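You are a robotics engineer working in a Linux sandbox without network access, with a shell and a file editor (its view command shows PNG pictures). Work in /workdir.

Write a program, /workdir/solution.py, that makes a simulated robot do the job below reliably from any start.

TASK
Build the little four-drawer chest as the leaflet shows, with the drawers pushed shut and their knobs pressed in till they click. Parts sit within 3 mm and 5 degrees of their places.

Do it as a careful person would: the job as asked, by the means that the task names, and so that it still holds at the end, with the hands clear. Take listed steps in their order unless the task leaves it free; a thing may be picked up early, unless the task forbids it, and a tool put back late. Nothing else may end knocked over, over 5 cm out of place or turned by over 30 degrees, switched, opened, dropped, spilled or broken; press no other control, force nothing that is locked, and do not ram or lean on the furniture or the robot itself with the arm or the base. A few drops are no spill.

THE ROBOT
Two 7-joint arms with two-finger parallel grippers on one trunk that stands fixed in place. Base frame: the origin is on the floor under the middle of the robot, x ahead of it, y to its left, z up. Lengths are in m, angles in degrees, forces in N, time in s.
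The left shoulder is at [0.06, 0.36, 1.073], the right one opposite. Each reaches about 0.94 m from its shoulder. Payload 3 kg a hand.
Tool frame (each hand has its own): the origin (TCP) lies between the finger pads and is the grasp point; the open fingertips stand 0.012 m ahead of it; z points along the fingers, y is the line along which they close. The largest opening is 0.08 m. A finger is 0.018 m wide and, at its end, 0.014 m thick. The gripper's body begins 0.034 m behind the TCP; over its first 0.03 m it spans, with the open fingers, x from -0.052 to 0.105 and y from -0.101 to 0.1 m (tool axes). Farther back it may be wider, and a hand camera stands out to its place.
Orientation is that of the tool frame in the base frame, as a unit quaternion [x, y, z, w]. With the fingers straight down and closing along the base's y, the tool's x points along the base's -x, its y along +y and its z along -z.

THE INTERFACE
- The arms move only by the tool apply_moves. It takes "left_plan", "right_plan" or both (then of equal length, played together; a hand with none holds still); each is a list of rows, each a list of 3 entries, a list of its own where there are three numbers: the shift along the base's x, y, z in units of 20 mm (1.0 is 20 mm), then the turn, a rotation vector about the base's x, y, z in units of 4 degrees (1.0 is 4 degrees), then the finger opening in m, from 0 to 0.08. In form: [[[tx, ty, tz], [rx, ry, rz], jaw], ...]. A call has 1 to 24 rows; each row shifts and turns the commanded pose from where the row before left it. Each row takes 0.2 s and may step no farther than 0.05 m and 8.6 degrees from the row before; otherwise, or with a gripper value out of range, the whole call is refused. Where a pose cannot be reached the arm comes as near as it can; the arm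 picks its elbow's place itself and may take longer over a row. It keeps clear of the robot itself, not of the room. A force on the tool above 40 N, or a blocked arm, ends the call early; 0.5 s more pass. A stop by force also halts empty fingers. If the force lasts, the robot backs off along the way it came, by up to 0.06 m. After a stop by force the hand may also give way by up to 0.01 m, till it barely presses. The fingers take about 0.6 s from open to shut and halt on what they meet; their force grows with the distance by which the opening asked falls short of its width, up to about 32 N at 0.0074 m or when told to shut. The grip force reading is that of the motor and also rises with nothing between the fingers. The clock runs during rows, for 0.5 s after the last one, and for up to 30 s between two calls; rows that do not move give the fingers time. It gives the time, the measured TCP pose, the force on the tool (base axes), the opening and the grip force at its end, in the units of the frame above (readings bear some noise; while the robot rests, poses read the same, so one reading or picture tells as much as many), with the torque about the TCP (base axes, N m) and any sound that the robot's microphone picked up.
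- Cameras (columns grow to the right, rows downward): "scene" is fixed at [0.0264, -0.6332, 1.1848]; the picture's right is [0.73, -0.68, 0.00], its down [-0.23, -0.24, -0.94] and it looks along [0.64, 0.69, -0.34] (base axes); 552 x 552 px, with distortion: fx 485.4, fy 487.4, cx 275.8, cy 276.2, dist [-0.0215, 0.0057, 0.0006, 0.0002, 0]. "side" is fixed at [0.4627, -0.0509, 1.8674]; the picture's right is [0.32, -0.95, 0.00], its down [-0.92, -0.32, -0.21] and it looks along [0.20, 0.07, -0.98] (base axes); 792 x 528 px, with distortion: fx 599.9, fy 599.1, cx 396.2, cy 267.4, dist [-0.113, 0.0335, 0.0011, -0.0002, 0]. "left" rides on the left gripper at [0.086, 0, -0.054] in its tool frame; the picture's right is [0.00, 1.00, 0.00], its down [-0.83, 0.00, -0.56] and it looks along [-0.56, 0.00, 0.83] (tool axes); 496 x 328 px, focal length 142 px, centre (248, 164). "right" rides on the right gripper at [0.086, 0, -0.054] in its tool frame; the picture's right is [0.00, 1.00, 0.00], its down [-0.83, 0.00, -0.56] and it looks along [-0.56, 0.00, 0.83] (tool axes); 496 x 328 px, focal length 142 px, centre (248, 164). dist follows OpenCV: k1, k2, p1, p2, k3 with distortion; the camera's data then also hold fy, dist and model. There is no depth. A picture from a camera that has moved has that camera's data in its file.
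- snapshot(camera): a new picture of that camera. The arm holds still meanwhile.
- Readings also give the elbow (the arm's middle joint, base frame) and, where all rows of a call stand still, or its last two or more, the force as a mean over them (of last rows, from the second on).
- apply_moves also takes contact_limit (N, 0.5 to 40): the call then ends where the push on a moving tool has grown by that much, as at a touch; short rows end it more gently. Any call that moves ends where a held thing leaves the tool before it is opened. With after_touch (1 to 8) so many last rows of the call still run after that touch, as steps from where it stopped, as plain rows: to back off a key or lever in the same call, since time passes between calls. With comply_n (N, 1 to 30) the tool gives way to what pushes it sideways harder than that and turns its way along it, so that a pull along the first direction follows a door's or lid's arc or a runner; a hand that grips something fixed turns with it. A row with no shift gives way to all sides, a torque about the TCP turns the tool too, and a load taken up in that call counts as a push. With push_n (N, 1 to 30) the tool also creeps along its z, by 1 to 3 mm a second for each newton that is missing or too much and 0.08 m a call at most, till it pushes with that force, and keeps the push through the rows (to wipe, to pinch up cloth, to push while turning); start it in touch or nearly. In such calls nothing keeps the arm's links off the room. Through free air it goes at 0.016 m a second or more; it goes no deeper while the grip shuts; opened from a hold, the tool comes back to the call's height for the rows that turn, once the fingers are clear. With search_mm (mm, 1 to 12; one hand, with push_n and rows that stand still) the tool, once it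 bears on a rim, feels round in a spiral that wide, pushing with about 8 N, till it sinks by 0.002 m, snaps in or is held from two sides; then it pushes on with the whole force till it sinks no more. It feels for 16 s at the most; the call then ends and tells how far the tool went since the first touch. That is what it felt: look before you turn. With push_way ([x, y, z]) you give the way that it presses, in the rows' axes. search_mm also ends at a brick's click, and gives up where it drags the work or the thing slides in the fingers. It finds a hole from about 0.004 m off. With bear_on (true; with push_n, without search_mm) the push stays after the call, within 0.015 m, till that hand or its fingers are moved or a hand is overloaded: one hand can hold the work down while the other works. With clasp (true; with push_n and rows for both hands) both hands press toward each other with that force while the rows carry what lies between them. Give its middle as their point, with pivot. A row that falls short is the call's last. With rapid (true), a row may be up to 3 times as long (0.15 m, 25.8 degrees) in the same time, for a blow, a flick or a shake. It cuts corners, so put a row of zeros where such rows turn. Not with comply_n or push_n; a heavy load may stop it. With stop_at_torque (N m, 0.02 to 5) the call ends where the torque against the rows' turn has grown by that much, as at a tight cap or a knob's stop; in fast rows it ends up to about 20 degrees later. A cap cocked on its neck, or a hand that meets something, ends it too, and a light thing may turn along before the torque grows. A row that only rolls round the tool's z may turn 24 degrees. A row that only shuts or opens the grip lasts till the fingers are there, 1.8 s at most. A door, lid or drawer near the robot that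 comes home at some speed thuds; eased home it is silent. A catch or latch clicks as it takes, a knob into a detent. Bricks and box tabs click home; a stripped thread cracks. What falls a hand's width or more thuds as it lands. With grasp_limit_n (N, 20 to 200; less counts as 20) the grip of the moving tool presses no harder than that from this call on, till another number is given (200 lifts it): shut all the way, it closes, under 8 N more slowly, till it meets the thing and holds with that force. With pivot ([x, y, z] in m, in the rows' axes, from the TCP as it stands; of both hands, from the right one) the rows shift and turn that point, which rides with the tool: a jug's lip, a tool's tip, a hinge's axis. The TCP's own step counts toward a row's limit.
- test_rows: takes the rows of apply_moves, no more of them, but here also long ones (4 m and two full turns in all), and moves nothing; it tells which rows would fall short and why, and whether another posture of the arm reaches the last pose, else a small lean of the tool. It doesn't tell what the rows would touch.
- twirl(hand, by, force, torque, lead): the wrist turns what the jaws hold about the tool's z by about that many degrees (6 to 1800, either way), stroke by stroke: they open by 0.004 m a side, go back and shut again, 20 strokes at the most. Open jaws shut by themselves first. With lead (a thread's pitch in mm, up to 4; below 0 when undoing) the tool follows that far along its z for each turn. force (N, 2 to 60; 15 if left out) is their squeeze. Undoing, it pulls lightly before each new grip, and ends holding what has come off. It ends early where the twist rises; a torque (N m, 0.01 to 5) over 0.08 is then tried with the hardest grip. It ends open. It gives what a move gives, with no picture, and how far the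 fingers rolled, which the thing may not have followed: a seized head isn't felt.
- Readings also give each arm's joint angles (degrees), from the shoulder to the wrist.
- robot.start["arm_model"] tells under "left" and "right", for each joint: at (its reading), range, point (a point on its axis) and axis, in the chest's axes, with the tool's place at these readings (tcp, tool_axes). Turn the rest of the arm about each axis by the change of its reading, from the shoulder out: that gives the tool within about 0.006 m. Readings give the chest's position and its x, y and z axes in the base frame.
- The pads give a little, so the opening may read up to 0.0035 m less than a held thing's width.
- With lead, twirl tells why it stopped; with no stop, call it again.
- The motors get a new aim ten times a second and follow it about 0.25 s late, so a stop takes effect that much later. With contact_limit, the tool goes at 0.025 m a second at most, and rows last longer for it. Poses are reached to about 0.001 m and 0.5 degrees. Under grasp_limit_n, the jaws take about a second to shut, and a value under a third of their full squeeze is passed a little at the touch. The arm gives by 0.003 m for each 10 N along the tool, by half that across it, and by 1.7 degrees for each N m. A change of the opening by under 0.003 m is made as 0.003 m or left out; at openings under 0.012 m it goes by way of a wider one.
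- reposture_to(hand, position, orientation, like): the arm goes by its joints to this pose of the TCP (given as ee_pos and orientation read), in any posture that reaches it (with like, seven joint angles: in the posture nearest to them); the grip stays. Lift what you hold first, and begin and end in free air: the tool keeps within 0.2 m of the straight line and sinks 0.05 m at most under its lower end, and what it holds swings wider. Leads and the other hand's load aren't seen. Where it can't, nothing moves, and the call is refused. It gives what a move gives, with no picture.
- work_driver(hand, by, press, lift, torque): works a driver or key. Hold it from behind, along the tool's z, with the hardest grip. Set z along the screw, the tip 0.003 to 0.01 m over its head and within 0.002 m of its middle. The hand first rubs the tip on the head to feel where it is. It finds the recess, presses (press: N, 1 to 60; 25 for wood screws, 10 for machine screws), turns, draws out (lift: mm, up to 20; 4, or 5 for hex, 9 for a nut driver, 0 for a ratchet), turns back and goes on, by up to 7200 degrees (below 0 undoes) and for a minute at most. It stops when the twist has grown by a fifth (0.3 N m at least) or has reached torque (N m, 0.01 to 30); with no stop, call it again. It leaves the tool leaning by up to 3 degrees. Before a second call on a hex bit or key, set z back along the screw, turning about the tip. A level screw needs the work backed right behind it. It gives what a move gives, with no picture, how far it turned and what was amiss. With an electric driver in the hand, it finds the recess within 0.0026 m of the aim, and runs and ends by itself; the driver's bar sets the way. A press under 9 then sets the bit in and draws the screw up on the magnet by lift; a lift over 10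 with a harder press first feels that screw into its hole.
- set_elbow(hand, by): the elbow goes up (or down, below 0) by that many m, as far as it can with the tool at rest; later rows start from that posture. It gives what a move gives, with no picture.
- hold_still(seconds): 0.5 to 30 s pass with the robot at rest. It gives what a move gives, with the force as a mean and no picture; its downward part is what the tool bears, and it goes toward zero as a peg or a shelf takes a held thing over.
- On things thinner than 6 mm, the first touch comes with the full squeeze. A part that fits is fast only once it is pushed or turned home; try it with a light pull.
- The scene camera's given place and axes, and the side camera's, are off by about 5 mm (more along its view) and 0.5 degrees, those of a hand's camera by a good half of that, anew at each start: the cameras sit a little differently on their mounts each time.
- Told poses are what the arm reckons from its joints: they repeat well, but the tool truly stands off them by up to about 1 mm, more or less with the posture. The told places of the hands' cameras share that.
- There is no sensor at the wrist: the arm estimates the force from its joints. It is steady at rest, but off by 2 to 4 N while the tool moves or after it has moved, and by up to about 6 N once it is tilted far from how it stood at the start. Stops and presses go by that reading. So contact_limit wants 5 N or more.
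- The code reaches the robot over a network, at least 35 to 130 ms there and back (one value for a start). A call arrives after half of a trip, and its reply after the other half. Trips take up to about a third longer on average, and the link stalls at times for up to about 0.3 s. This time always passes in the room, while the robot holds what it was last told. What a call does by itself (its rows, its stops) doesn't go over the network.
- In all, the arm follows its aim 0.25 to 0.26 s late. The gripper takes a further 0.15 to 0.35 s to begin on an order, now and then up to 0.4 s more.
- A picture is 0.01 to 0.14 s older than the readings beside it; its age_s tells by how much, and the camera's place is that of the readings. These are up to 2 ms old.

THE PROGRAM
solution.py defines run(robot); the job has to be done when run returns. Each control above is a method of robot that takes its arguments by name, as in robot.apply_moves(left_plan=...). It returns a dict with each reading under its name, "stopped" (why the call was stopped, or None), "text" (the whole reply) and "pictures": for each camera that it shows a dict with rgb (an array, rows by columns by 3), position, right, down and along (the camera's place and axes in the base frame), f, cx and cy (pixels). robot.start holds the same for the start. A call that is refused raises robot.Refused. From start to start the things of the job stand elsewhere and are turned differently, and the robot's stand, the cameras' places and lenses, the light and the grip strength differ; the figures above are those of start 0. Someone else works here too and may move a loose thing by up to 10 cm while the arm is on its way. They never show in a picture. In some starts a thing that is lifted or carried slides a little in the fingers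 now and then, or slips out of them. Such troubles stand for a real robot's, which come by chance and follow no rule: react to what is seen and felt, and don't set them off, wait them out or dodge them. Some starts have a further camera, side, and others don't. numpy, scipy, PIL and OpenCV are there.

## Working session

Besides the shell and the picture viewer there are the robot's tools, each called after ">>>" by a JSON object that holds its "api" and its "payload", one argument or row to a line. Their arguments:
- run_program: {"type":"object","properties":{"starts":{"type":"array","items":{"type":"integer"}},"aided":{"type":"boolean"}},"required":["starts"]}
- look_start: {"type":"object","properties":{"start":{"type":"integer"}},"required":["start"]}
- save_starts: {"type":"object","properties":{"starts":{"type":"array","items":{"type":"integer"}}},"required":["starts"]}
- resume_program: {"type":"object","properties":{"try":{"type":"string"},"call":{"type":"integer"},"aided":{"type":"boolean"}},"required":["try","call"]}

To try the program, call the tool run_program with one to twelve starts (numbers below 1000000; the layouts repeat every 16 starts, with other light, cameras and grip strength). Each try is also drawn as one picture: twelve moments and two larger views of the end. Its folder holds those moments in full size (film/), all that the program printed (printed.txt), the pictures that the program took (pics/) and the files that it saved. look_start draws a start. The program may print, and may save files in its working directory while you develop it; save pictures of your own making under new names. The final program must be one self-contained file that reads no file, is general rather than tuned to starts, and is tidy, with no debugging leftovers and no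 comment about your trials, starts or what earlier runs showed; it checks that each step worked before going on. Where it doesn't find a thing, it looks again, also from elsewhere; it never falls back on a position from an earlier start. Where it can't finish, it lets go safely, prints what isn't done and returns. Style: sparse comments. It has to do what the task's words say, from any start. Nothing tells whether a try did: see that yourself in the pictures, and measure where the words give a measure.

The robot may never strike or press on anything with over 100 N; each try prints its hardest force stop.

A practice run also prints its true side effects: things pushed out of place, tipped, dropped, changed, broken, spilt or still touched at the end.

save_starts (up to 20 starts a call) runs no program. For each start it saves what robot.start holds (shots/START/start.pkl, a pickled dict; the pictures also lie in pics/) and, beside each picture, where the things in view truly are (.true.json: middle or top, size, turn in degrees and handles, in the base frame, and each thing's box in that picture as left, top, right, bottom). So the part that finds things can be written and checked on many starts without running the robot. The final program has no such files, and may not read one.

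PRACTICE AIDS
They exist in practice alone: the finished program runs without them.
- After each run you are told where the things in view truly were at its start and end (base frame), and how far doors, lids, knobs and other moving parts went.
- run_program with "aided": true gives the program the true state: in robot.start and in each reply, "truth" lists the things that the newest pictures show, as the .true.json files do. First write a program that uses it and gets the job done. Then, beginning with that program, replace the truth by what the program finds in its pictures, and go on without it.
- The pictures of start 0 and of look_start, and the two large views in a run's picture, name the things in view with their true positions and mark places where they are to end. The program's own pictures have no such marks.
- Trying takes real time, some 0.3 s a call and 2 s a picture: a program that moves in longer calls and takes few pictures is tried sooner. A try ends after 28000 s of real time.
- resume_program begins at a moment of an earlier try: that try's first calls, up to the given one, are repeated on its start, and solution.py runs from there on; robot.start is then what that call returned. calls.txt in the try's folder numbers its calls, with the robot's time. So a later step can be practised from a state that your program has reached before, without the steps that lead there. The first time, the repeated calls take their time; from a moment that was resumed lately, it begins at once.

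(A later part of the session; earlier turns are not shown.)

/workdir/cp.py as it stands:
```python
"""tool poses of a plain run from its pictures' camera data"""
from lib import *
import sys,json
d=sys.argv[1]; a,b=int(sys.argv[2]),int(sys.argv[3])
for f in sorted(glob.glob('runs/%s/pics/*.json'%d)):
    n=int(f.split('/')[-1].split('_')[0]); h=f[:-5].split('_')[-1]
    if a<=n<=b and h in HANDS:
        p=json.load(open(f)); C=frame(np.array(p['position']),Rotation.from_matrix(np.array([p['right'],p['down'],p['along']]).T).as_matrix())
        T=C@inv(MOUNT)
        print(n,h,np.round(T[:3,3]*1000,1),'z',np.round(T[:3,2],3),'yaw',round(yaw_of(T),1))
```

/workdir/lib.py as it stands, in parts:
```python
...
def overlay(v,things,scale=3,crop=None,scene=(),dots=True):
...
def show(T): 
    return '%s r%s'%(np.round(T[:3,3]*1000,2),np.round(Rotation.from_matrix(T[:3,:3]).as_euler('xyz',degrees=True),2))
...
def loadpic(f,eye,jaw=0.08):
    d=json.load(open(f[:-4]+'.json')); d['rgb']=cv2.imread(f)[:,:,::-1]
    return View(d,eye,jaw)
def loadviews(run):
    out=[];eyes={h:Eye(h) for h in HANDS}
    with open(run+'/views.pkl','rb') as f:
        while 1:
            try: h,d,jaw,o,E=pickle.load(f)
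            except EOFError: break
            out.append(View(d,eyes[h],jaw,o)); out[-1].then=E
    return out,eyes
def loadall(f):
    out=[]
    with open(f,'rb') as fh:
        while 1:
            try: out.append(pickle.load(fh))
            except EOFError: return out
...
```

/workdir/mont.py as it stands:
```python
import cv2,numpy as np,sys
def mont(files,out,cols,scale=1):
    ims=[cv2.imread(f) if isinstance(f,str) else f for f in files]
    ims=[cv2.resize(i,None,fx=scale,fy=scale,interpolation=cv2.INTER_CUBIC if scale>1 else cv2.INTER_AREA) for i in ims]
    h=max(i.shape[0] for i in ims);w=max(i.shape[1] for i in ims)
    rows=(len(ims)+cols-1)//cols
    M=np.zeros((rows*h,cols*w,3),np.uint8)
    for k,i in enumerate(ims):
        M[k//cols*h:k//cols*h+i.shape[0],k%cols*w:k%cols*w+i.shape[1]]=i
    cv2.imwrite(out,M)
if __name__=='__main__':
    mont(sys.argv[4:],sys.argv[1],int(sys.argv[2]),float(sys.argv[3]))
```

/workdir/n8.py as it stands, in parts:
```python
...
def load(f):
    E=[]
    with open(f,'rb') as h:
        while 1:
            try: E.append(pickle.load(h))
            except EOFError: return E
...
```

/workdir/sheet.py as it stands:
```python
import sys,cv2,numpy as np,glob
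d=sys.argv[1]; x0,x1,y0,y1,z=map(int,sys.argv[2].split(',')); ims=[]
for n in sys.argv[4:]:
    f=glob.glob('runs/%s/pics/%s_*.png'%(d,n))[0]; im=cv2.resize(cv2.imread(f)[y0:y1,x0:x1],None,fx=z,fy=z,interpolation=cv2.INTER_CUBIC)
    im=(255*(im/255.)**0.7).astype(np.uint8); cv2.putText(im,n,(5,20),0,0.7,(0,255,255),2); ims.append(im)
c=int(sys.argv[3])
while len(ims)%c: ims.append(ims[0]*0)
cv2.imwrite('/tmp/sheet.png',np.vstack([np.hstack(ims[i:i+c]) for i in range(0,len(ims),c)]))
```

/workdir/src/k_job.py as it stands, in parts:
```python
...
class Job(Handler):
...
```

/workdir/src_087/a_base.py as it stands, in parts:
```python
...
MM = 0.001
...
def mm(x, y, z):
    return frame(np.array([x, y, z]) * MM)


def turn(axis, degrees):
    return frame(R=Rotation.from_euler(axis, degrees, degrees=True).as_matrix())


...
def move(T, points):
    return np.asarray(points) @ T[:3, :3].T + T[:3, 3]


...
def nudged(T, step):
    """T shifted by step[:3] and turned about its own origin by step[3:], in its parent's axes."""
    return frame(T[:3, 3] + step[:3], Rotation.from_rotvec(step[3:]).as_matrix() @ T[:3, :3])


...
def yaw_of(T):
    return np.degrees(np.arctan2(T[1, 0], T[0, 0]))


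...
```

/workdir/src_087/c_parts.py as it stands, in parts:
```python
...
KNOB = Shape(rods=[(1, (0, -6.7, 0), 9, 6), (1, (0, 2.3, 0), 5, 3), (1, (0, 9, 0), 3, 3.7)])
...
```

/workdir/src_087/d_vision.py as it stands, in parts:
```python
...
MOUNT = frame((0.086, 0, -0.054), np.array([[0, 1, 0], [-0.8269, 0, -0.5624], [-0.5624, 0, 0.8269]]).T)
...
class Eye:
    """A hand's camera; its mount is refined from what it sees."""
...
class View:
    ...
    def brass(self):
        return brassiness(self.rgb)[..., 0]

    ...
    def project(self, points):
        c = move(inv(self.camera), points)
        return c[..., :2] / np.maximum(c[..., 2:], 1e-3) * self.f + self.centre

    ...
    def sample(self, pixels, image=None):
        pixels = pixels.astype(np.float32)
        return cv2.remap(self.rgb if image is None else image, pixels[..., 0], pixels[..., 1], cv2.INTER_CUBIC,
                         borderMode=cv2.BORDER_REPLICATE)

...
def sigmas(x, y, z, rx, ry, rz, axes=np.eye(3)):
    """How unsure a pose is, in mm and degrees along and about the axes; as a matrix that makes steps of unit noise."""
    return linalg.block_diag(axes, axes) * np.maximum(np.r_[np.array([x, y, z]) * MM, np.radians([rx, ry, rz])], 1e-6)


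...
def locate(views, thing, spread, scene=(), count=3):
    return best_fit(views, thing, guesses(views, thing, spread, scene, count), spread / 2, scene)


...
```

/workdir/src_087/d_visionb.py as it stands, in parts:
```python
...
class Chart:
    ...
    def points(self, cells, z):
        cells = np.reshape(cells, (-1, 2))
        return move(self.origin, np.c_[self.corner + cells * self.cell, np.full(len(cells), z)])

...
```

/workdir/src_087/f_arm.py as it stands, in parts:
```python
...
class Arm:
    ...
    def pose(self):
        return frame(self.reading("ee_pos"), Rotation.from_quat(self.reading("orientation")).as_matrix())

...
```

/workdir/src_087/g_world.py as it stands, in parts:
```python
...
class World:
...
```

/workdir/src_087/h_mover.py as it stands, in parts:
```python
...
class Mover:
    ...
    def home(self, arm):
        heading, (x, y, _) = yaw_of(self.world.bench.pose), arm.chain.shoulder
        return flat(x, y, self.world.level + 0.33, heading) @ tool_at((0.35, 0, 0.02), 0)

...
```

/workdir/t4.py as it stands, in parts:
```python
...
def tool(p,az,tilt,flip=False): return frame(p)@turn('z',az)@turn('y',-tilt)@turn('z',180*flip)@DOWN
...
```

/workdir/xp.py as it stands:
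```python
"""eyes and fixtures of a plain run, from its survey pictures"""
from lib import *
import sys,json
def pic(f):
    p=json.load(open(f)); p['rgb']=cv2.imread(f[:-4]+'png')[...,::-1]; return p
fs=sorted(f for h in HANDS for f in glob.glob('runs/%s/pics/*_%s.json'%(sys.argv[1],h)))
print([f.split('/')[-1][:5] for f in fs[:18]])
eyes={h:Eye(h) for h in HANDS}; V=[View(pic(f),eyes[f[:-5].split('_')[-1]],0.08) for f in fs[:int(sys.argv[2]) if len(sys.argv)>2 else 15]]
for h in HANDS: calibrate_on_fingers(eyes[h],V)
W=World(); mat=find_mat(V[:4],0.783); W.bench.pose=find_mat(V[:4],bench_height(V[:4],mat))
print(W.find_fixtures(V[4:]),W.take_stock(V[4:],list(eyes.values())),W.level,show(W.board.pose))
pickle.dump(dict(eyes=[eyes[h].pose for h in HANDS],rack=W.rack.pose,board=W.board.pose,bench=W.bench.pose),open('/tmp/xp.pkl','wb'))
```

```bash
cd /workdir && export OMP_NUM_THREADS=1 && ls runs/087_start136/pics/*.png | wc -l; tail -1 runs/087_start136/calls.txt; awk '$1>640 && $1<1110 {c[$4]++} END{for(k in c) print k,c[k]}' runs/087_start136/calls.txt; awk '$1>620 && $1<1110 && $4!="test_rows" {printf "%s:%d ",substr($4,1,2),$2}' runs/087_start136/calls.txt; python3 sheet.py 087_start136 168,328,90,230,1 9 616 618 626 629 644 649 651 658 660 662 674 680 1158 1166 1173 1182 1193 1195 1202 1204 1216 1218 1226 1228 1239 1242 1249 1251 1253 1273 1275 1282 1284 1286 1288; python3 cp.py 087_start136 600 1400 | sort -n
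```

```text
139
1249 1141.1 s apply_moves
snapshot 1
apply_moves 8
test_rows 460
ap:844 ap:846 ap:848 ap:854 sn:854 ap:855 ap:860 ap:861 ap:861 ap:864 sn:864 ap:916 ap:921 ap:923 ap:925 ap:930 ap:934 ap:940 ap:941 sn:941 604 left [772.4  62.2 935.7] z [-0.002 -0.001 -1.   ] yaw 28.7
616 right [ 727.3 -193.8  835.6] z [ 0.733  0.006 -0.681] yaw 0.3
618 right [ 749.1 -194.2  814.8] z [ 0.733  0.012 -0.681] yaw 0.9
626 right [553.3  33.7 860.9] z [ 0.728 -0.013 -0.685] yaw -1.2
629 right [576.6  34.3 856.5] z [ 0.778 -0.022 -0.628] yaw -1.8
644 right [617.5  32.9 840.4] z [ 0.73  -0.025 -0.683] yaw -1.4
649 right [ 633.1 -120.7  814.1] z [ 0.733  0.005 -0.681] yaw 0.5
651 right [ 659.5 -121.2  789.2] z [ 0.732  0.005 -0.681] yaw 0.5
658 right [621.  101.3 795.4] z [ 0.732 -0.019 -0.681] yaw -1.5
660 right [628.9 101.  795.3] z [ 0.732 -0.025 -0.681] yaw -2.0
662 right [630.  100.1 794.5] z [ 0.732 -0.026 -0.681] yaw -2.0
674 right [ 689.  -120.7  857.7] z [ 0.123  0.007 -0.992] yaw 0.5
680 right [ 684.2 -120.2  812.3] z [ 0.12  -0.001 -0.993] yaw 0.0
1158 left [ 693.6 -121.   900.9] z [ 0.085 -0.15  -0.985] yaw 120.2
1166 right [ 692.1 -121.4  899.9] z [ 0.169 -0.003 -0.986] yaw -179.9
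1173 left [ 692.6 -120.9  900.5] z [ 0.089  0.153 -0.984] yaw -119.7
1182 left [774.7  61.6 934.3] z [-0.    -0.006 -1.   ] yaw -1.6
1193 right [ 633.9 -194.3  813.9] z [ 0.731  0.007 -0.682] yaw 0.5
1195 right [ 660.  -193.4  789.1] z [ 0.731  0.007 -0.683] yaw 0.5
1202 right [623.1 105.4 795.1] z [ 0.726 -0.042 -0.686] yaw -3.2
1204 right [630.1 103.9 794.5] z [ 0.731 -0.04  -0.681] yaw -2.4
1216 right [ 627.9 -127.5  813.6] z [ 0.723  0.099 -0.683] yaw 8.1
1218 right [ 653.5 -124.6  789.3] z [ 0.723  0.099 -0.684] yaw 8.1
1226 right [620.8  38.5 795.4] z [ 0.729 -0.04  -0.683] yaw -3.3
1228 right [628.5  38.  795.1] z [ 0.73  -0.046 -0.682] yaw -3.7
1239 right [ 634.9 -266.9  813.5] z [ 0.73   0.011 -0.684] yaw 0.5
1242 right [ 660.3 -265.6  790.5] z [ 0.735  0.007 -0.678] yaw 0.8
1249 right [622.7  39.5 846.2] z [ 0.726 -0.039 -0.686] yaw -3.2
1251 right [627.7  38.7 845.4] z [ 0.731 -0.048 -0.681] yaw -3.4
1253 right [628.   37.7 846. ] z [ 0.731 -0.048 -0.681] yaw -3.4
1273 right [ 636.  -338.5  814. ] z [ 0.731  0.006 -0.682] yaw 0.9
1275 right [ 661.2 -339.1  789.4] z [ 0.734  0.012 -0.679] yaw 0.5
1282 right [626.3 105.4 845.9] z [ 0.727 -0.04  -0.686] yaw -3.4
1284 right [633.6 104.4 845.8] z [ 0.731 -0.043 -0.681] yaw -3.2
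1286 right [632.6 104.3 845.9] z [ 0.732 -0.043 -0.68 ] yaw -3.2
1288 right [633.4 104.3 845.7] z [ 0.731 -0.043 -0.681] yaw -3.2
```

View /tmp/sheet.png

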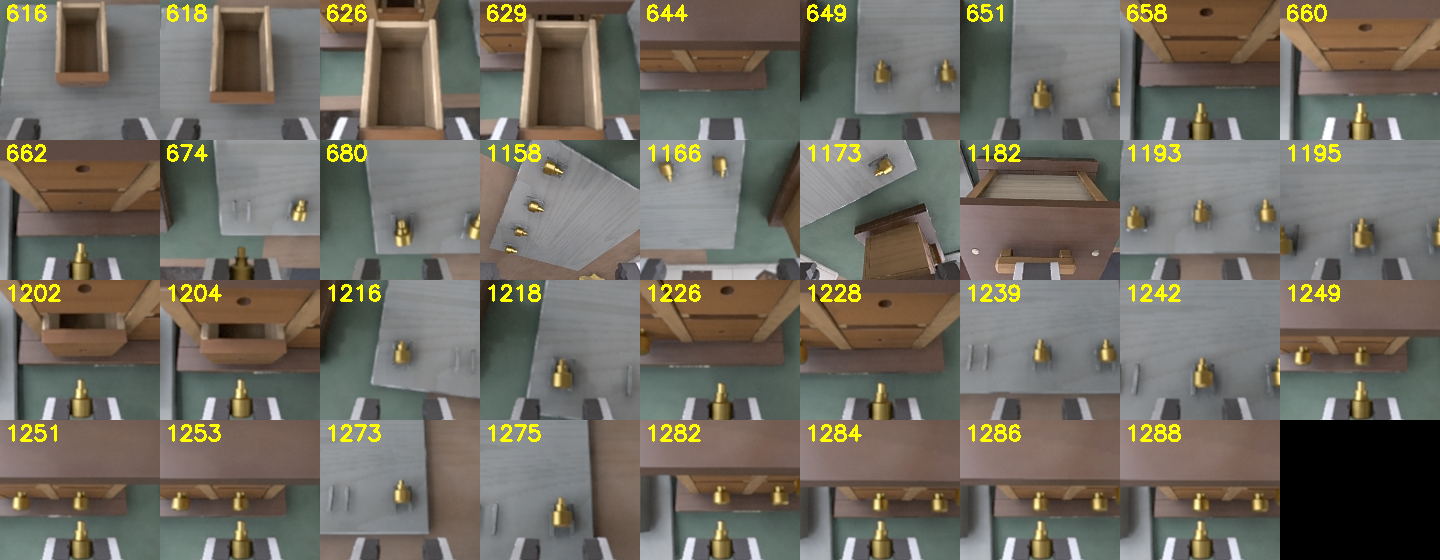

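```bash
cd /workdir && awk '$1>600 && $1<632 && $4!="test_rows" {printf "%s:%.1f ",substr($4,1,2),$2}' runs/087_start136/calls.txt; echo; echo;  awk '$1>1110 && $4!="test_rows" {printf "%s:%.1f ",substr($4,1,2),$2-p; p=$2}' runs/087_start136/calls.txt; echo; echo; awk '$2>780 && $2<1060 && $4!="test_rows" {printf "%s:%.1f ",substr($4,1,2),$2-p; p=$2}' runs/087_start144/calls.txt; echo; for d in runs/08[23]_*; do awk '/# # fit_knob/{k=1} k' $d/trace.txt | grep -B1 "push_n': \(12\|17\|23\)" | sed "s/  */ /g; s/@.*//; s/'push_way[^}]*//; s/(right hand).*got//" | cut -c1-200 | sed "s/^/${d: -3} /"; done
```

```text
ap:808.2 sn:808.2 ap:810.2 sn:810.2 ap:812.2 ap:813.6 ap:814.6 ap:818.1 ap:821.5 sn:821.6 ap:823.1 sn:823.2 ap:824.6 sn:824.7 ap:827.0 ap:828.1 ap:841.0 ap:842.8 ap:844.6 ap:846.4 ap:848.5 ap:854.7 sn:854.7 ap:855.6 ap:860.1 ap:861.1 ap:861.9 

ap:947.7 ap:5.9 sn:0.1 ap:4.7 ap:6.0 sn:0.1 ap:5.4 ap:2.2 re:6.0 ap:3.1 sn:0.1 ap:2.4 ap:1.4 ap:1.5 ap:6.1 ap:3.2 ap:0.8 sn:0.1 ap:1.6 sn:0.0 ap:2.1 ap:1.2 ap:0.9 ap:3.6 ap:4.1 sn:0.0 ap:1.4 sn:0.1 ap:2.4 ap:1.2 ap:2.0 ap:1.1 ap:0.8 ap:1.6 se:1.5 ap:3.7 sn:0.1 ap:1.8 sn:0.1 ap:1.9 ap:1.4 ap:1.0 ap:3.4 ap:2.9 sn:0.1 ap:1.4 sn:0.0 ap:2.4 ap:1.2 ap:1.9 ap:1.2 ap:0.9 ap:1.6 ap:3.2 sn:0.1 ap:1.7 ap:0.8 sn:0.1 ap:2.0 ap:1.2 ap:0.9 ap:3.4 ap:4.5 sn:0.1 ap:1.6 sn:0.0 ap:1.6 sn:0.0 ap:2.6 ap:1.2 ap:5.6 ap:1.1 ap:0.8 ap:1.6 ap:4.6 re:2.0 ap:3.2 ap:0.9 sn:0.1 ap:1.7 sn:0.1 ap:2.0 ap:1.1 ap:1.0 ap:3.4 ap:5.6 sn:0.1 ap:1.6 sn:0.1 ap:1.4 sn:0.1 ap:1.5 sn:0.1 ap:1.5 ap:1.8 ap:1.4 ap:0.9 ap:0.8 ap:1.6 ap:1.6 ap:5.7 ap:3.4 ap:5.5 ap:2.8 

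ap:780.7 ap:0.9 ap:5.8 ap:2.6 sn:0.1 ap:1.9 ap:1.4 ap:1.4 se:1.1 ap:6.1 ap:3.0 sn:0.1 ap:1.6 sn:0.2 ap:1.8 ap:1.0 ap:1.0 ap:3.5 ap:4.1 sn:0.1 ap:1.7 sn:0.1 ap:2.6 ap:1.6 ap:1.8 ap:0.8 ap:1.6 ap:1.7 ap:5.6 ap:2.7 ap:4.7 sn:0.1 ap:1.7 sn:0.1 ap:1.8 ap:1.2 ap:1.1 ap:1.6 ap:2.6 sn:0.1 ap:0.9 ap:1.8 ap:1.0 ap:0.8 ap:1.7 sn:0.1 se:1.6 ap:5.7 ap:3.0 ap:5.8 ap:2.7 sn:0.1 ap:1.9 ap:1.4 ap:1.4 ap:6.7 ap:3.3 sn:0.1 ap:1.7 sn:0.1 ap:2.0 ap:1.2 ap:1.0 ap:3.5 ap:5.4 sn:0.1 ap:1.5 sn:0.2 ap:2.5 ap:1.3 ap:13.8 ap:1.8 ap:1.8 ap:1.8 ap:2.2 ap:5.2 sn:0.1 ap:0.9 ap:3.4 ap:1.0 ap:0.8 ap:1.4 sn:0.1 se:1.5 ap:3.9 sn:0.1 ap:1.8 sn:0.1 ap:1.0 sn:0.1 ap:2.0 ap:1.2 ap:1.0 ap:3.4 ap:5.5 sn:0.1 ap:2.3 sn:0.1 ap:1.5 sn:0.1 ap:1.6 sn:0.1 ap:2.6 ap:1.3 ap:5.7 ap:1.9 ap:1.8 ap:1.8 ap:2.2 ap:7.0 sn:0.1 ap:0.9 ap:3.1 ap:1.2 ap:0.8 ap:1.6 sn:0.1 ap:1.8 ap:5.6 ap:2.6 ap:0.8 se:1.6 ap:5.9 ap:3.8 ap:5.9 ap:1.8 ap:0.9 sn:0.1 ap:2.2 ap:1.4 ap:1.5 se:1.1 ap:5.9 ap:3.2 ap:0.8 sn:0.2 ap:1.7 sn:0.1 ap:2.0 
104 1182.1 r apply n3 {'contact_limit': 6} [665.3 96.2 846.2] r[-179.9 -47. -1.3] F[ 0.8 -3.1 0.1] w0.0162 stopped in row 3  
104 1183.9 r apply n6 {'push_n': 12, } [667.7 97.9 846.6] r[-179.9 -46.6 -1.4] F[-13.4 -8.3 2.9] w0.0162 heard: snap 
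105 1012.9 r apply n3 {'contact_limit': 6} [661.5 31.9 845.9] r[179.8 -47. -0. ] F[-2.7 0.5 2.6] w0.0163 stopped in row 3  
105 1014.7 r apply n6 {'push_n': 12, } [663.3 32.4 845.7] r[180. -46.8 0. ] F[-11.6 -2.3 4.6] w0.0163 heard: snap 
111 751.9 r apply n3 {'contact_limit': 6} [663.1 -19.5 794.5] r[180. -46.9 0. ] F[-6.7 -2.1 3.4] w0.0162 
111 753.7 r apply n6 {'push_n': 12, } [664.2 -19.2 794.7] r[-179.8 -46.7 -0.1] F[-12.2 -3.7 3.6] w0.0160 heard: snap 
111 --
111 842.8 r apply n3 {'contact_limit': 6} [664.8 46.7 846.5] r[-180. -46.8 0.2] F[-1.9 -1.5 0.8] w0.0166 stopped in row 3  
111 844.6 r apply n6 {'push_n': 12, } [666.9 47.6 846. ] r[-179.9 -46.7 0.3] F[-11.1 -3.4 1.2] w0.0166 heard: snap 
111 --
111 934.9 r apply n3 {'contact_limit': 6} [664.9 -20.6 845.1] r[179.8 -46.9 0.1] F[-3.7 -1.7 2.8] w0.0164 stopped in row 3  
111 936.6 r apply n6 {'push_n': 12, } [666.4 -20. 845.5] r[179.8 -46.9 0.1] F[-10.1 -4.1 2.8] w0.0164 heard: snap 
112 873.5 r apply n3 {'contact_limit': 6} [617.4 96.6 843.8] r[-179.6 -46.9 1.1] F[ 0.6 -1.4 0.6] w0.0168 stopped in row 3  
112 875.3 r apply n6 {'push_n': 12, } [619.6 97.9 843.9] r[-179.6 -46.5 1.1] F[-11.6 -4.4 3.9] w0.0168 heard: snap 
113 823.7 r apply n3 {'contact_limit': 6} [ 481.8 -343.5 794.8] r[179.8 -47. -27.7] F[-0.7 2.5 -2. ] w0.0166 stopped in row 3  
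113 825.5 r apply n6 {'push_n': 12, } [ 483.6 -344.4 794.7] r[179.7 -46.6 -27.6] F[-9.9 5.5 -1.6] w0.0166 heard: snap 
113 --
113 1008.1 r apply n3 {'contact_limit': 6} [ 514.9 -284.4 845. ] r[-179.8 -47.2 -28.5] F[-2.4 2.2 -2.7] w0.0166 stopped in row 3  
113 1009.9 r apply n6 {'push_n': 12, } [ 516.6 -285.3 845.1] r[-179.9 -46.8 -28.3] F[-10.8 7.7 -2.3] w0.0166 heard: snap 
116 1108.0 r apply n3 {'contact_limit': 6} [616.3 36.5 846.4] r[-179.6 -46.9 0.8] F[-2.1 -0.9 -2.8] w0.0167 head pan, tilt: [3.6, 32.7] | stopped in row 3  
116 1109.8 r apply n6 {'push_n': 12, } [618. 36.6 846.9] r[-179.6 -46.6 0.8] F[-11.3 -3.4 -1.4] w0.0167 head pan, tilt: [3.6, 32.7] | heard: snap 
```

```bash
cd /workdir && python3 sheet.py 087_start136 208,288,150,250,5 4 662 674 680 1218; cp /tmp/sheet.png /tmp/s1.png;  python3 sheet.py 087_start144 208,288,150,250,5 4 690 702 731 743; python3 -c "
import cv2,numpy as np
cv2.imwrite('/tmp/sheet.png',np.vstack([cv2.imread('/tmp/s1.png'),cv2.imread('/tmp/sheet.png')]))"
```

```text
(no output)
```

View /tmp/sheet.png

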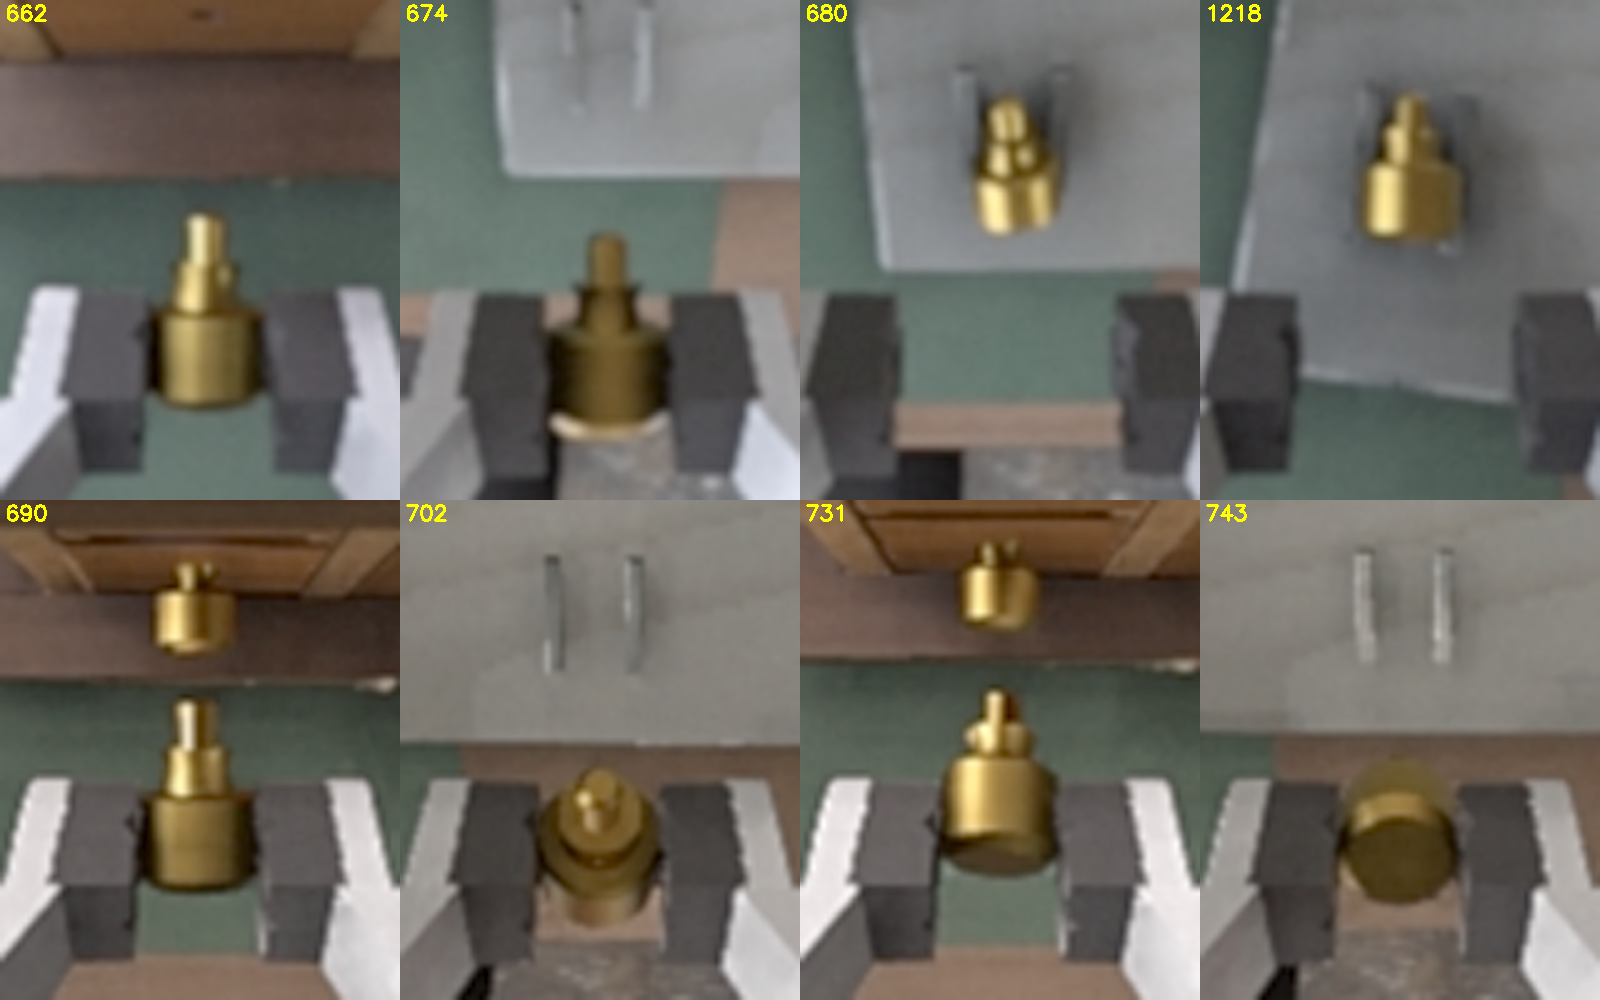

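```bash
cd /workdir && export OMP_NUM_THREADS=1 && python3 xp.py 087_start144 && cp /tmp/xp.pkl /tmp/xp144.pkl && cat > p4.py <<'E'
from lib import *
X=pickle.load(open('/tmp/xp144.pkl','rb'))
j=Job.__new__(Job); W=j.world=World(); W.rack.pose,W.board.pose,W.bench.pose=X['rack'],X['board'],X['bench']
eye=Eye('right'); eye.pose=X['eyes'][1]
K=W.knobs[1]; home=K.holder.pose@K.home; print(show(home))
NOSE=mm(0,-0.7,-9)@turn('x',-24)@mm(0,0.7,9)
def silhouette(v,T):
    m=np.zeros(v.brass.shape,np.uint8)
    for i in range(3): cv2.fillConvexPoly(m,cv2.convexHull(np.round(16*v.project(move(T,KNOB.points[KNOB.line//2==i]))).astype(np.int32)),1,cv2.LINE_8,4)
    return m
ims=[]
for n in (659,679,681,708,714,716,718,872,874):
    v=loadpic('runs/087_start144/pics/%03d_right.png'%n,eye,0.03); out=[]; col=[]
    for N in (np.eye(4),NOSE):
        K.pose=home@N
        m=locate([v],K,sigmas(9,9,0,0,0,10),W.scene); 
        S=silhouette(v,K.pose); near=cv2.dilate(S,np.ones((15,15))); B=(v.brass>0.12)&(near>0)
        out.append('m%.2f iou%.2f %s'%(m,(B&(S>0)).sum()/(B|(S>0)).sum(),np.round(K.pose[:2,3]*1000,1)))
        c=v.project(K.pose[:3,3]); col.append(overlay(v,[K],4,(int(c[0])-24,int(c[0])+24,int(c[1])-28,int(c[1])+28)))
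    print(n,out); ims.append(np.vstack(col))
cv2.imwrite('/tmp/sheet.png',np.hstack(ims))
E
python3 p4.py
```

```text
['000_l', '000_r', '008_r', '016_l', '024_l', '029_l', '035_l', '040_l', '046_l', '051_l', '057_l', '066_r', '073_r', '078_r', '084_r', '095_l', '097_l', '109_l']
True [] 0.7396635175926054 [ 735.84 -229.72  739.66] r[ -0.     0.   -90.21]
[ 656.98 -192.34  757.66] r[ -0.     0.   -90.21]
659 ['m0.79 iou0.81 [ 660.  -195.7]', 'm0.73 iou0.70 [ 656.1 -195.9]']
679 ['m0.82 iou0.83 [ 659.1 -194.7]', 'm0.80 iou0.64 [ 659.9 -197.3]']
681 ['m0.78 iou0.79 [ 659.1 -195.9]', 'm0.81 iou0.84 [ 660.4 -194.8]']
708 ['m0.84 iou0.72 [ 666.5 -197.2]', 'm0.85 iou0.74 [ 664.9 -197.2]']
714 ['m0.82 iou0.72 [ 661.6 -194.4]', 'm0.88 iou0.78 [ 662.7 -195.7]']
716 ['m0.85 iou0.75 [ 661.8 -196. ]', 'm0.75 iou0.74 [ 662.2 -196.3]']
718 ['m0.81 iou0.78 [ 662.2 -195. ]', 'm0.85 iou0.83 [ 663.8 -195. ]']
872 ['m0.82 iou0.73 [ 658.5 -195.9]', 'm0.81 iou0.54 [ 655.6 -196.7]']
874 ['m0.85 iou0.84 [ 658.6 -195.8]', 'm0.76 iou0.83 [ 660.4 -195.9]']
```

View /tmp/sheet.png

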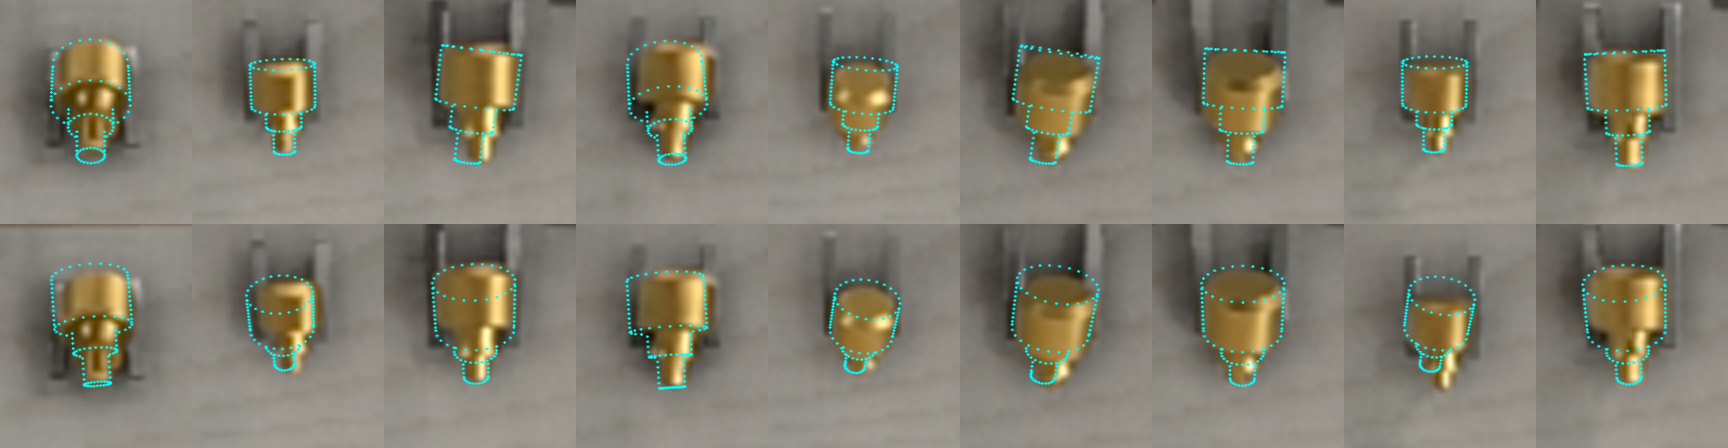

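```bash
cd /workdir && export OMP_NUM_THREADS=1 && cat > p5.py <<'E'
"""collects knob sightings"""
from lib import *
out=[]
for d in sorted(glob.glob('runs/08[23]_*')):
    V,eyes=loadviews(d); E=loadall(d+'/events.pkl')
    for e in E:
        if e['i']>=12 and e['kind'] in('sight','held') and e['truth']:
            v=V[e['n']]; v.eye=copy.copy(v.eye); v.eye.pose=e['eye']
            T=e['after'] if e['kind']=='sight' else v.tool@e['after']
            ts=[t for t in e['truth'] if 'knob' in t['name'] and 'centre' in t]
            if not ts: continue
            t=min(ts,key=lambda t:np.linalg.norm(t['centre']-T[:3,3]))
            out.append(dict(run=d[-3:],kind=e['kind'],n=e['n'],rgb=v.rgb.astype(np.float16),tool=v.tool,eye=e['eye'],hand=v.eye.hand,jaw=v.jaw,before=e['before'],after=e['after'],true=np.array(t['centre']),yaw=t['yaw'],board=e['board']))
pickle.dump(out,open('/tmp/knobs.pkl','wb'))
S=[o for o in out if o['kind']=='sight']; err=np.array([(o['true']-o['after'][:3,3])@o['after'][:3,:3] for o in S])*1000
print(len(S),err.mean(0),err.std(0),np.percentile(np.abs(err),[50,90,97,100],axis=0))
E
time python3 p5.py
```

```text
221 [-0.07414606  0.31829136  0.56125652] [1.03704273 0.96108956 0.63150647] [[0.66394285 0.73107613 0.62078959]
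 [1.74485456 1.74424192 1.57882441]
 [2.16213673 2.21941914 1.8141863 ]
 [4.15382651 3.07975671 1.8513642 ]]
real	0m5.032s
user	0m2.087s
sys	0m2.508s
```

```bash
cd /workdir && export OMP_NUM_THREADS=1 && sed -n 90,135p src/d_visionb.py && cat > p6.py <<'E'
from lib import *
O=pickle.load(open('/tmp/knobs.pkl','rb'))
def mkview(o):
    eye=Eye(o['hand']); eye.pose=o['eye']; C=o['tool']@MOUNT
    v=View(dict(rgb=o['rgb'],right=C[:3,0],down=C[:3,1],along=C[:3,2],position=C[:3,3],f=142.,cx=248.,cy=164.),eye,o['jaw']); v.rgb=o['rgb'].astype(np.float32); return v
if __name__=='__main__':
    ims=[]; seen=set()
    for o in O:
        if o['kind']=='sight' and o['tool'][2,3]<0.795 and o['run'] not in seen:
            seen.add(o['run']); v=mkview(o); c=v.project(o['after'][:3,3]).astype(int); s=np.s_[c[1]-22:c[1]+22,c[0]-18:c[0]+18]
            r,g,b=np.log(v.rgb+15).transpose(2,0,1)
            col=[v.rgb[s][...,::-1],np.dstack([v.brass[s]*1000]*3),np.dstack([(r-b)[s]*200]*3),np.dstack([(v.rgb[...,0]-v.rgb[...,2])[s]*2.5]*3)]
            ims.append(cv2.resize(np.vstack(col).clip(0,255).astype(np.uint8),None,fx=2.5,fy=2.5,interpolation=cv2.INTER_CUBIC))
    cv2.imwrite('/tmp/sheet.png',np.hstack(ims))
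E
python3 p6.py
```

```text
    disc = cv2.getStructuringElement(cv2.MORPH_ELLIPSE, (9, 9))
    warmer, lighter = (cv2.morphologyEx(x, cv2.MORPH_TOPHAT, disc) for x in (r - b, r))
    return (np.clip(warmer + 0.25 * lighter, 0, 0.25) * np.clip((0.75 - r + b) / 0.2, 0, 1))[..., None]


def glint(rgb):
    red = np.log(cv2.GaussianBlur(rgb[..., 0], (0, 0), 0.7) + 15)
    disc = cv2.getStructuringElement(cv2.MORPH_ELLIPSE, (7, 7))
    return np.clip(cv2.morphologyEx(red, cv2.MORPH_TOPHAT, disc), 0, 0.7)[..., None]


def brassiness(rgb):
    r, g, b = np.log(cv2.GaussianBlur(rgb, (0, 0), 1) + 15).transpose(2, 0, 1)
    return (np.clip(2 * g - r - b - 0.05, 0, 0.25) * np.clip((r - g) / 0.04, 0, 1))[..., None]


def tones(rgb):
    """Colours as bins of brightness, warmth and greenness."""
    r, g, b = np.moveaxis(np.log(np.maximum(rgb, 0) + 8), -1, 0)
    bins = [(g - 2) / 0.2, (r - b + 0.4) / 0.06, (2 * g - r - b + 0.4) / 0.04]
    return np.ravel_multi_index(np.array(bins, int), (24, 24, 24), mode="clip")


def palette(views, thing, others):
    """For each tone, how surely it belongs to the thing."""
    def shares(colours):
        counts = np.bincount(tones(np.vstack(colours)), minlength=24 ** 3).reshape(24, 24, 24).astype(np.float32)
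        return ndimage.gaussian_filter(counts, (1.5, 1, 1)).ravel() / (counts.sum() + 1)

    points = move(thing.pose, thing.shape.core)
    own = shares([view.sample(view.project(points)[None])[0][view.sees(points, others)] for view in views])
    return own / (own + shares([view.rgb[:BODY_ROW:3, ::3].reshape(-1, 3) for view in views]) + 1e-5)


def tinted(view, colours, others, level):
    """The view with a picture of where it shows these colours; it counts less where others stand above the level."""
    rows, columns, _ = view.rgb.shape
    pixels = np.mgrid[0.5:rows:2, 0.5:columns:2][::-1].reshape(2, -1).T
    free = view.sees(view.onto_level(pixels, level), others).reshape(-1, (columns + 1) // 2).astype(np.float32)
    view = copy.copy(view)
    view.rgb = np.minimum(colours[tones(view.rgb)], 0.4 + cv2.erode(cv2.resize(free, (columns, rows)), np.ones((5, 5))))
    return view


def tumbles(chart, shape, last):
    """Poses, the best first, at which the shape fills the room where the chart's views show something."""
```

View /tmp/sheet.png

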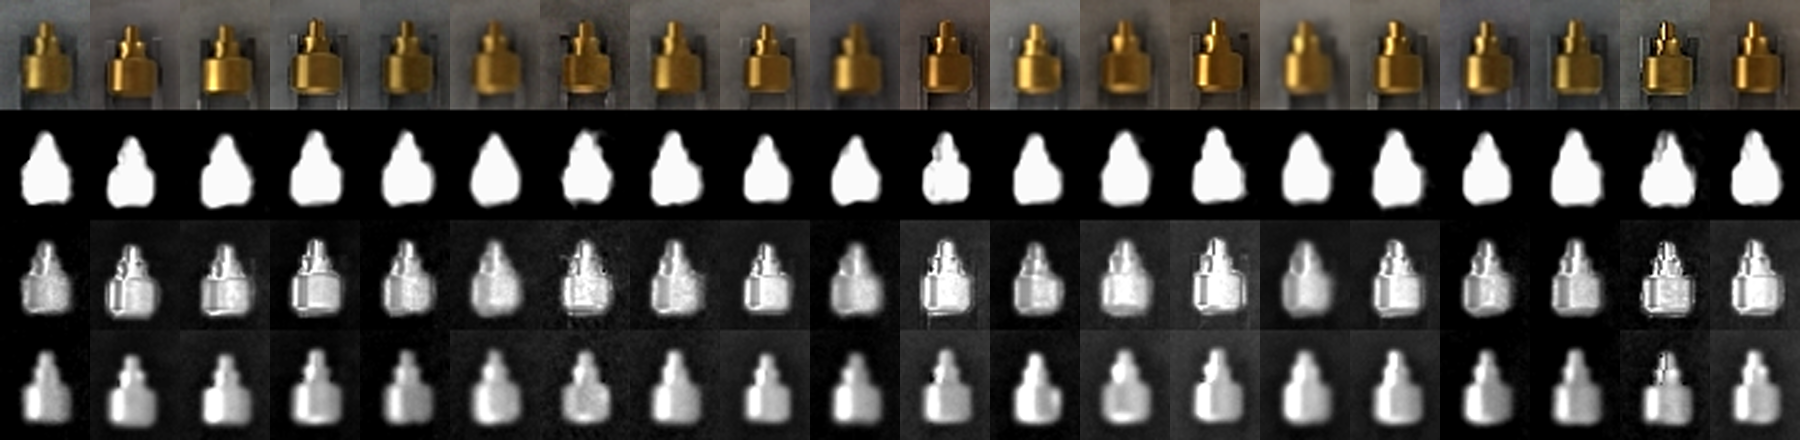

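```bash
cd /workdir && export OMP_NUM_THREADS=1 && head -14 src/a_base.py && cat > p7.py <<'E'
from p6 import *
from scipy import optimize
import time
NOSE=mm(0,-0.7,-9)@turn('x',-24)@mm(0,0.7,9)
def fit_yellow(view, pose):
    """Slides and turns a lying knob till its outline best covers what is yellow; returns that likeness and the pose."""
    corner = view.project(pose[:3, 3]) - 24
    shown = view.sample(corner + np.mgrid[:48, :48].T) @ (1, 0, -1)

    def placed(step):
        return nudged(pose, np.r_[step[:2] * MM, 0, 0, 0, step[2] / 12])

    def unlikeness(step):
        pixels, drawn = (view.project(move(placed(step), KNOB.points)) - corner) * 4 + 1.5, np.zeros((192, 192), np.uint8)
        for rod in np.split(np.round(pixels).astype(np.int32), 3):
            cv2.fillConvexPoly(drawn, cv2.convexHull(rod), 255)
        drawn = cv2.GaussianBlur(cv2.resize(drawn, (48, 48), interpolation=cv2.INTER_AREA), (0, 0), 1.2)
        return -np.corrcoef(drawn.ravel(), shown.ravel())[0, 1]

    best = optimize.minimize(unlikeness, np.zeros(3), method="Nelder-Mead", tol=0.03, options={"initial_simplex": 3 * np.eye(4, 3)})
    return -best.fun, placed(best.x)
if __name__=='__main__':
    X=pickle.load(open('/tmp/xp144.pkl','rb')); eye=Eye('right'); eye.pose=X['eyes'][1]; home=X['board']@World().knobs[1].home
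    for n in (659,679,681,708,714,716,718,749,777,779,872,874):
        v=loadpic('runs/087_start144/pics/%03d_right.png'%n,eye,0.03)
        print(n,['%.3f %s %.0f'%(m,np.round(T[:2,3]*1000,1),yaw_of(T)) for m,T in (fit_yellow(v,home@mm(3,3,0)@F@N) for F in (np.eye(4),turn('z',180)) for N in (np.eye(4),NOSE))])
    R=[]; t=time.time()
    S=[o for o in O if o['kind']=='sight']
    for o in S:
        v=mkview(o); a,T=fit_yellow(v,o['after']); b,_=fit_yellow(v,o['after']@NOSE)
        R.append([a,b,*((o['true']-T[:3,3])@T[:3,:3]*1000)[:2],(o['yaw']-yaw_of(T)+90)%180-90,-o['tool'][2,2],o['tool'][2,3]])
    R=np.array(R); print(time.time()-t,R.mean(0),R.std(0)); print(np.percentile(np.abs(R[:,:5]),[0,5,50,90,97,100],axis=0)); print(np.percentile(R[:,0]-R[:,1],[0,2,5,20,50,90]))
    for o,r in zip(S,R):
        if r[0]-r[1]<0.002 or r[0]<0.85: print(o['run'],o['n'],r.round(3))
E
python3 p7.py
```

```text
"""Builds the four-drawer chest. Parts are found by fitting their edges to the hand cameras' pictures."""
import copy
import functools
import itertools
import re
from collections import namedtuple

import cv2
import numpy as np
from scipy import fft, linalg, ndimage
from scipy.spatial import cKDTree
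from scipy.spatial.transform import Rotation

MM = 0.001
659 ['0.922 [ 658.3 -194.8] -89', '0.920 [ 658.  -194.7] -89', '0.850 [ 648.3 -194.7] 92', '0.882 [ 648.3 -194.3] 87']
679 ['0.929 [ 659.3 -193.9] -85', '0.909 [ 660.3 -194.2] -87', '0.814 [ 651.8 -197.8] 138', '0.835 [ 653. -193.] 56']
681 ['0.930 [ 658.8 -194.2] -90', '0.899 [ 660.1 -194.2] -87', '0.776 [ 651.6 -197.4] 135', '0.791 [ 652.3 -196.5] 131']
708 ['0.897 [ 665.3 -195.2] -93', '0.917 [ 664.5 -195.1] -93', '0.772 [ 655.9 -195.7] 110', '0.817 [ 655.9 -194.4] 83']
714 ['0.948 [ 664.7 -195.1] -92', '0.957 [ 665.  -194.9] -92', '0.886 [ 656.6 -196.1] 111', '0.893 [ 657.4 -196.5] 123']
716 ['0.925 [ 664.8 -194.8] -92', '0.927 [ 665.4 -195. ] -94', '0.848 [ 657.9 -196.7] 123', '0.858 [ 658.  -196.4] 122']
718 ['0.923 [ 665. -195.] -93', '0.923 [ 665.1 -195.4] -94', '0.838 [ 658.1 -196.9] 120', '0.851 [ 658.1 -196.9] 128']
749 ['0.866 [ 668.1 -196.3] -99', '0.848 [ 666.6 -195.4] -90', '0.903 [ 658.3 -194.6] 82', '0.930 [ 658.  -194.9] 85']
777 ['0.846 [ 664.6 -193.2] -56', '0.856 [ 665.4 -193.9] -70', '0.947 [ 657.9 -195.1] 89', '0.955 [ 658.7 -195.1] 90']
779 ['0.854 [ 665.6 -192.5] -50', '0.848 [ 666.3 -193.3] -62', '0.923 [ 658.3 -194.7] 86', '0.924 [ 658.5 -195. ] 86']
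872 ['0.939 [ 659.7 -194.5] -89', '0.919 [ 661.  -194.3] -86', '0.828 [ 652.9 -197. ] 129', '0.842 [ 653.6 -197.3] 136']
874 ['0.941 [ 659.4 -194.9] -89', '0.905 [ 660.4 -194.8] -88', '0.782 [ 652.7 -197.8] 133', '0.795 [ 653.3 -197.2] 129']
5.634263038635254 [ 0.93164028  0.90813786  0.822552   -0.16684174 -1.46397421  0.76834933  0.80075083] [0.01992072 0.0240161  1.04371306 1.03856499 1.59646201 0.14143906 0.01179043]
[[0.84179479 0.80424301 0.0007749  0.00034796 0.00929306]
 [0.89847585 0.86820168 0.08678535 0.04336659 0.15886877]
 [0.93296983 0.90997981 0.95802932 0.50842116 1.52566237]
 [0.95681903 0.93563308 2.14716574 1.65127055 3.55300756]
 [0.96388917 0.9476543  2.91586755 2.84278715 4.36214636]
 [0.9692636  0.95165474 3.72167748 4.15985982 5.28891776]]
[-0.0060979  -0.00381471  0.00046408  0.01823911  0.02397108  0.03484903]
111 103 [ 0.922  0.927 -1.302 -2.136 -4.439  1.     0.81 ]
111 104 [ 0.944  0.95  -1.727 -2.127 -2.235  1.     0.788]
111 106 [ 0.944  0.947 -1.299 -1.425 -3.392  1.     0.806]
111 112 [ 0.921  0.924 -0.848 -1.524 -3.935  1.     0.81 ]
111 113 [ 0.938  0.944 -1.409 -1.403 -2.796  1.     0.788]
112 97 [ 0.842  0.804  1.514 -0.228 -1.078  0.683  0.787]
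113 116 [0.923 0.924 0.339 1.441 0.852 1.    0.811]
116 112 [0.931 0.934 0.577 0.267 1.374 1.    0.81 ]
116 113 [0.928 0.932 0.698 0.458 0.009 1.    0.788]
116 115 [ 0.936  0.936 -0.392  0.756 -1.226  1.     0.806]
116 121 [ 0.93   0.935  0.619  0.525 -0.049  1.     0.81 ]
116 122 [0.911 0.912 0.675 0.6   0.453 1.    0.788]
116 124 [0.936 0.936 0.161 0.279 0.799 1.    0.805]
```

```bash
cd /workdir && export OMP_NUM_THREADS=1 && (python3 xp.py 087_start136 && cp /tmp/xp.pkl /tmp/xp136.pkl) | tail -1; python3 cp.py 084_start124 560 800 | grep right | head -30; cat > p8.py <<'E'
from p7 import *
X=pickle.load(open('/tmp/xp136.pkl','rb')); eye=Eye('right'); eye.pose=X['eyes'][1]
for n,k in ((649,0),(651,0),(680,0),(1216,0),(1218,0),(1193,1),(1195,1),(1239,2),(1242,2),(1275,3)):
    home=X['board']@World().knobs[k].home
    v=loadpic('runs/087_start136/pics/%03d_right.png'%n,eye,0.03)
    print(n,['%.3f %s %.0f'%(m,np.round(T[:2,3]*1000,1),yaw_of(T)) for m,T in (fit_yellow(v,home@N) for N in (np.eye(4),NOSE))],v.tool[1,3])
E
python3 p8.py
```

```text
True [] 0.7406534665581945 [ 772.89 -230.45  740.65] r[  0.    -0.   -89.14]
562 right [527.4  -1.4 852.4] z [ 0.728 -0.007 -0.685] yaw -0.5
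577 right [565.   -2.5 837.5] z [ 0.729 -0.004 -0.684] yaw -0.8
588 right [ 741.7 -440.9  835.8] z [-0.001  0.002 -1.   ] yaw -90.0
590 right [ 741.6 -441.   813.1] z [-0.001  0.002 -1.   ] yaw -90.0
597 right [ 741.8 -295.4  808.9] z [-0.002  0.003 -1.   ] yaw -90.0
603 right [ 741.4 -296.2  832. ] z [ 0.001 -0.009 -1.   ] yaw -90.0
625 right [ 692.8 -295.3  833.6] z [ 0.732 -0.002 -0.681] yaw 0.0
627 right [ 715.7 -297.2  813.1] z [ 0.732  0.004 -0.682] yaw 0.5
634 right [501.8 -65.7 858.8] z [ 0.734 -0.004 -0.679] yaw -0.9
637 right [528.1 -69.9 853.2] z [ 0.726 -0.006 -0.688] yaw -0.8
652 right [566.2 -70.  838.2] z [ 0.734 -0.012 -0.679] yaw -0.7
657 right [ 598.8 -222.3  812.5] z [ 0.731  0.006 -0.682] yaw 0.2
659 right [ 625.2 -221.7  787.1] z [ 0.731  0.007 -0.683] yaw 0.2
666 right [570.8  -2.1 793. ] z [ 0.728 -0.011 -0.685] yaw -0.9
668 right [577.4  -2.7 793.7] z [ 0.728 -0.012 -0.685] yaw -1.0
687 right [ 598.6 -295.2  812.9] z [ 0.731  0.    -0.682] yaw 0.2
689 right [ 625.4 -295.2  787.6] z [ 0.731  0.    -0.683] yaw 0.2
696 right [569.1 -68.  795.1] z [ 0.734 -0.006 -0.679] yaw -0.9
698 right [576.8 -69.8 794.4] z [ 0.733 -0.012 -0.68 ] yaw -1.4
700 right [574.9 -70.5 795. ] z [ 0.731 -0.01  -0.682] yaw -0.4
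715 right [ 657.8 -367.7  809.1] z [ 0.005  0.001 -1.   ] yaw -90.3
717 right [ 656.4 -368.2  787.1] z [ 0.003  0.001 -1.   ] yaw -90.2
725 right [ 656.9 -223.4  781.8] z [ 0.002 -0.    -1.   ] yaw -90.2
731 right [ 657.3 -222.8  804.4] z [ 0.002 -0.    -1.   ] yaw -90.2
751 right [ 598.  -221.9  812.3] z [ 0.728  0.004 -0.685] yaw -0.0
753 right [ 625.9 -222.1  788. ] z [ 0.728  0.004 -0.686] yaw -0.0
761 right [567.4  -0.2 845.2] z [ 0.735 -0.004 -0.678] yaw -0.6
763 right [578.1  -3.3 845.2] z [ 0.735 -0.011 -0.678] yaw -1.1
771 right [577.8  -7.5 848.7] z [ 0.734 -0.016 -0.679] yaw -1.0
773 right [584.1  -0.5 848. ] z [ 0.733 -0.028 -0.68 ] yaw -1.9
649 ['0.956 [ 692.5 -120.9] -86', '0.941 [ 693.4 -121.1] -86'] -0.12071699654769052
651 ['0.945 [ 691.8 -120.8] -87', '0.923 [ 693.  -120.8] -87'] -0.12118642192828541
680 ['0.930 [ 685.1 -121.5] -85', '0.956 [ 682.1 -121.6] -84'] -0.12020074880089363
1216 ['0.941 [ 685.9 -120.3] -80', '0.924 [ 686.9 -120.1] -81'] -0.12749374384688633
1218 ['0.923 [ 685.8 -120.6] -82', '0.916 [ 684.3 -120.7] -82'] -0.12458964086280229
1193 ['0.949 [ 693.9 -193.8] -85', '0.930 [ 694.8 -193.5] -86'] -0.19429422116097542
1195 ['0.935 [ 693.  -193.9] -86', '0.915 [ 694.1 -193.7] -86'] -0.1933810874418459
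1239 ['0.937 [ 694.5 -265.8] -89', '0.919 [ 695.6 -265.7] -85'] -0.2668704968923239
1242 ['0.944 [ 693.8 -266.2] -85', '0.927 [ 695.  -266.4] -87'] -0.2656396860046213
1275 ['0.921 [ 694.8 -338.2] -88', '0.903 [ 696.2 -338.5] -87'] -0.3390698684291374
```

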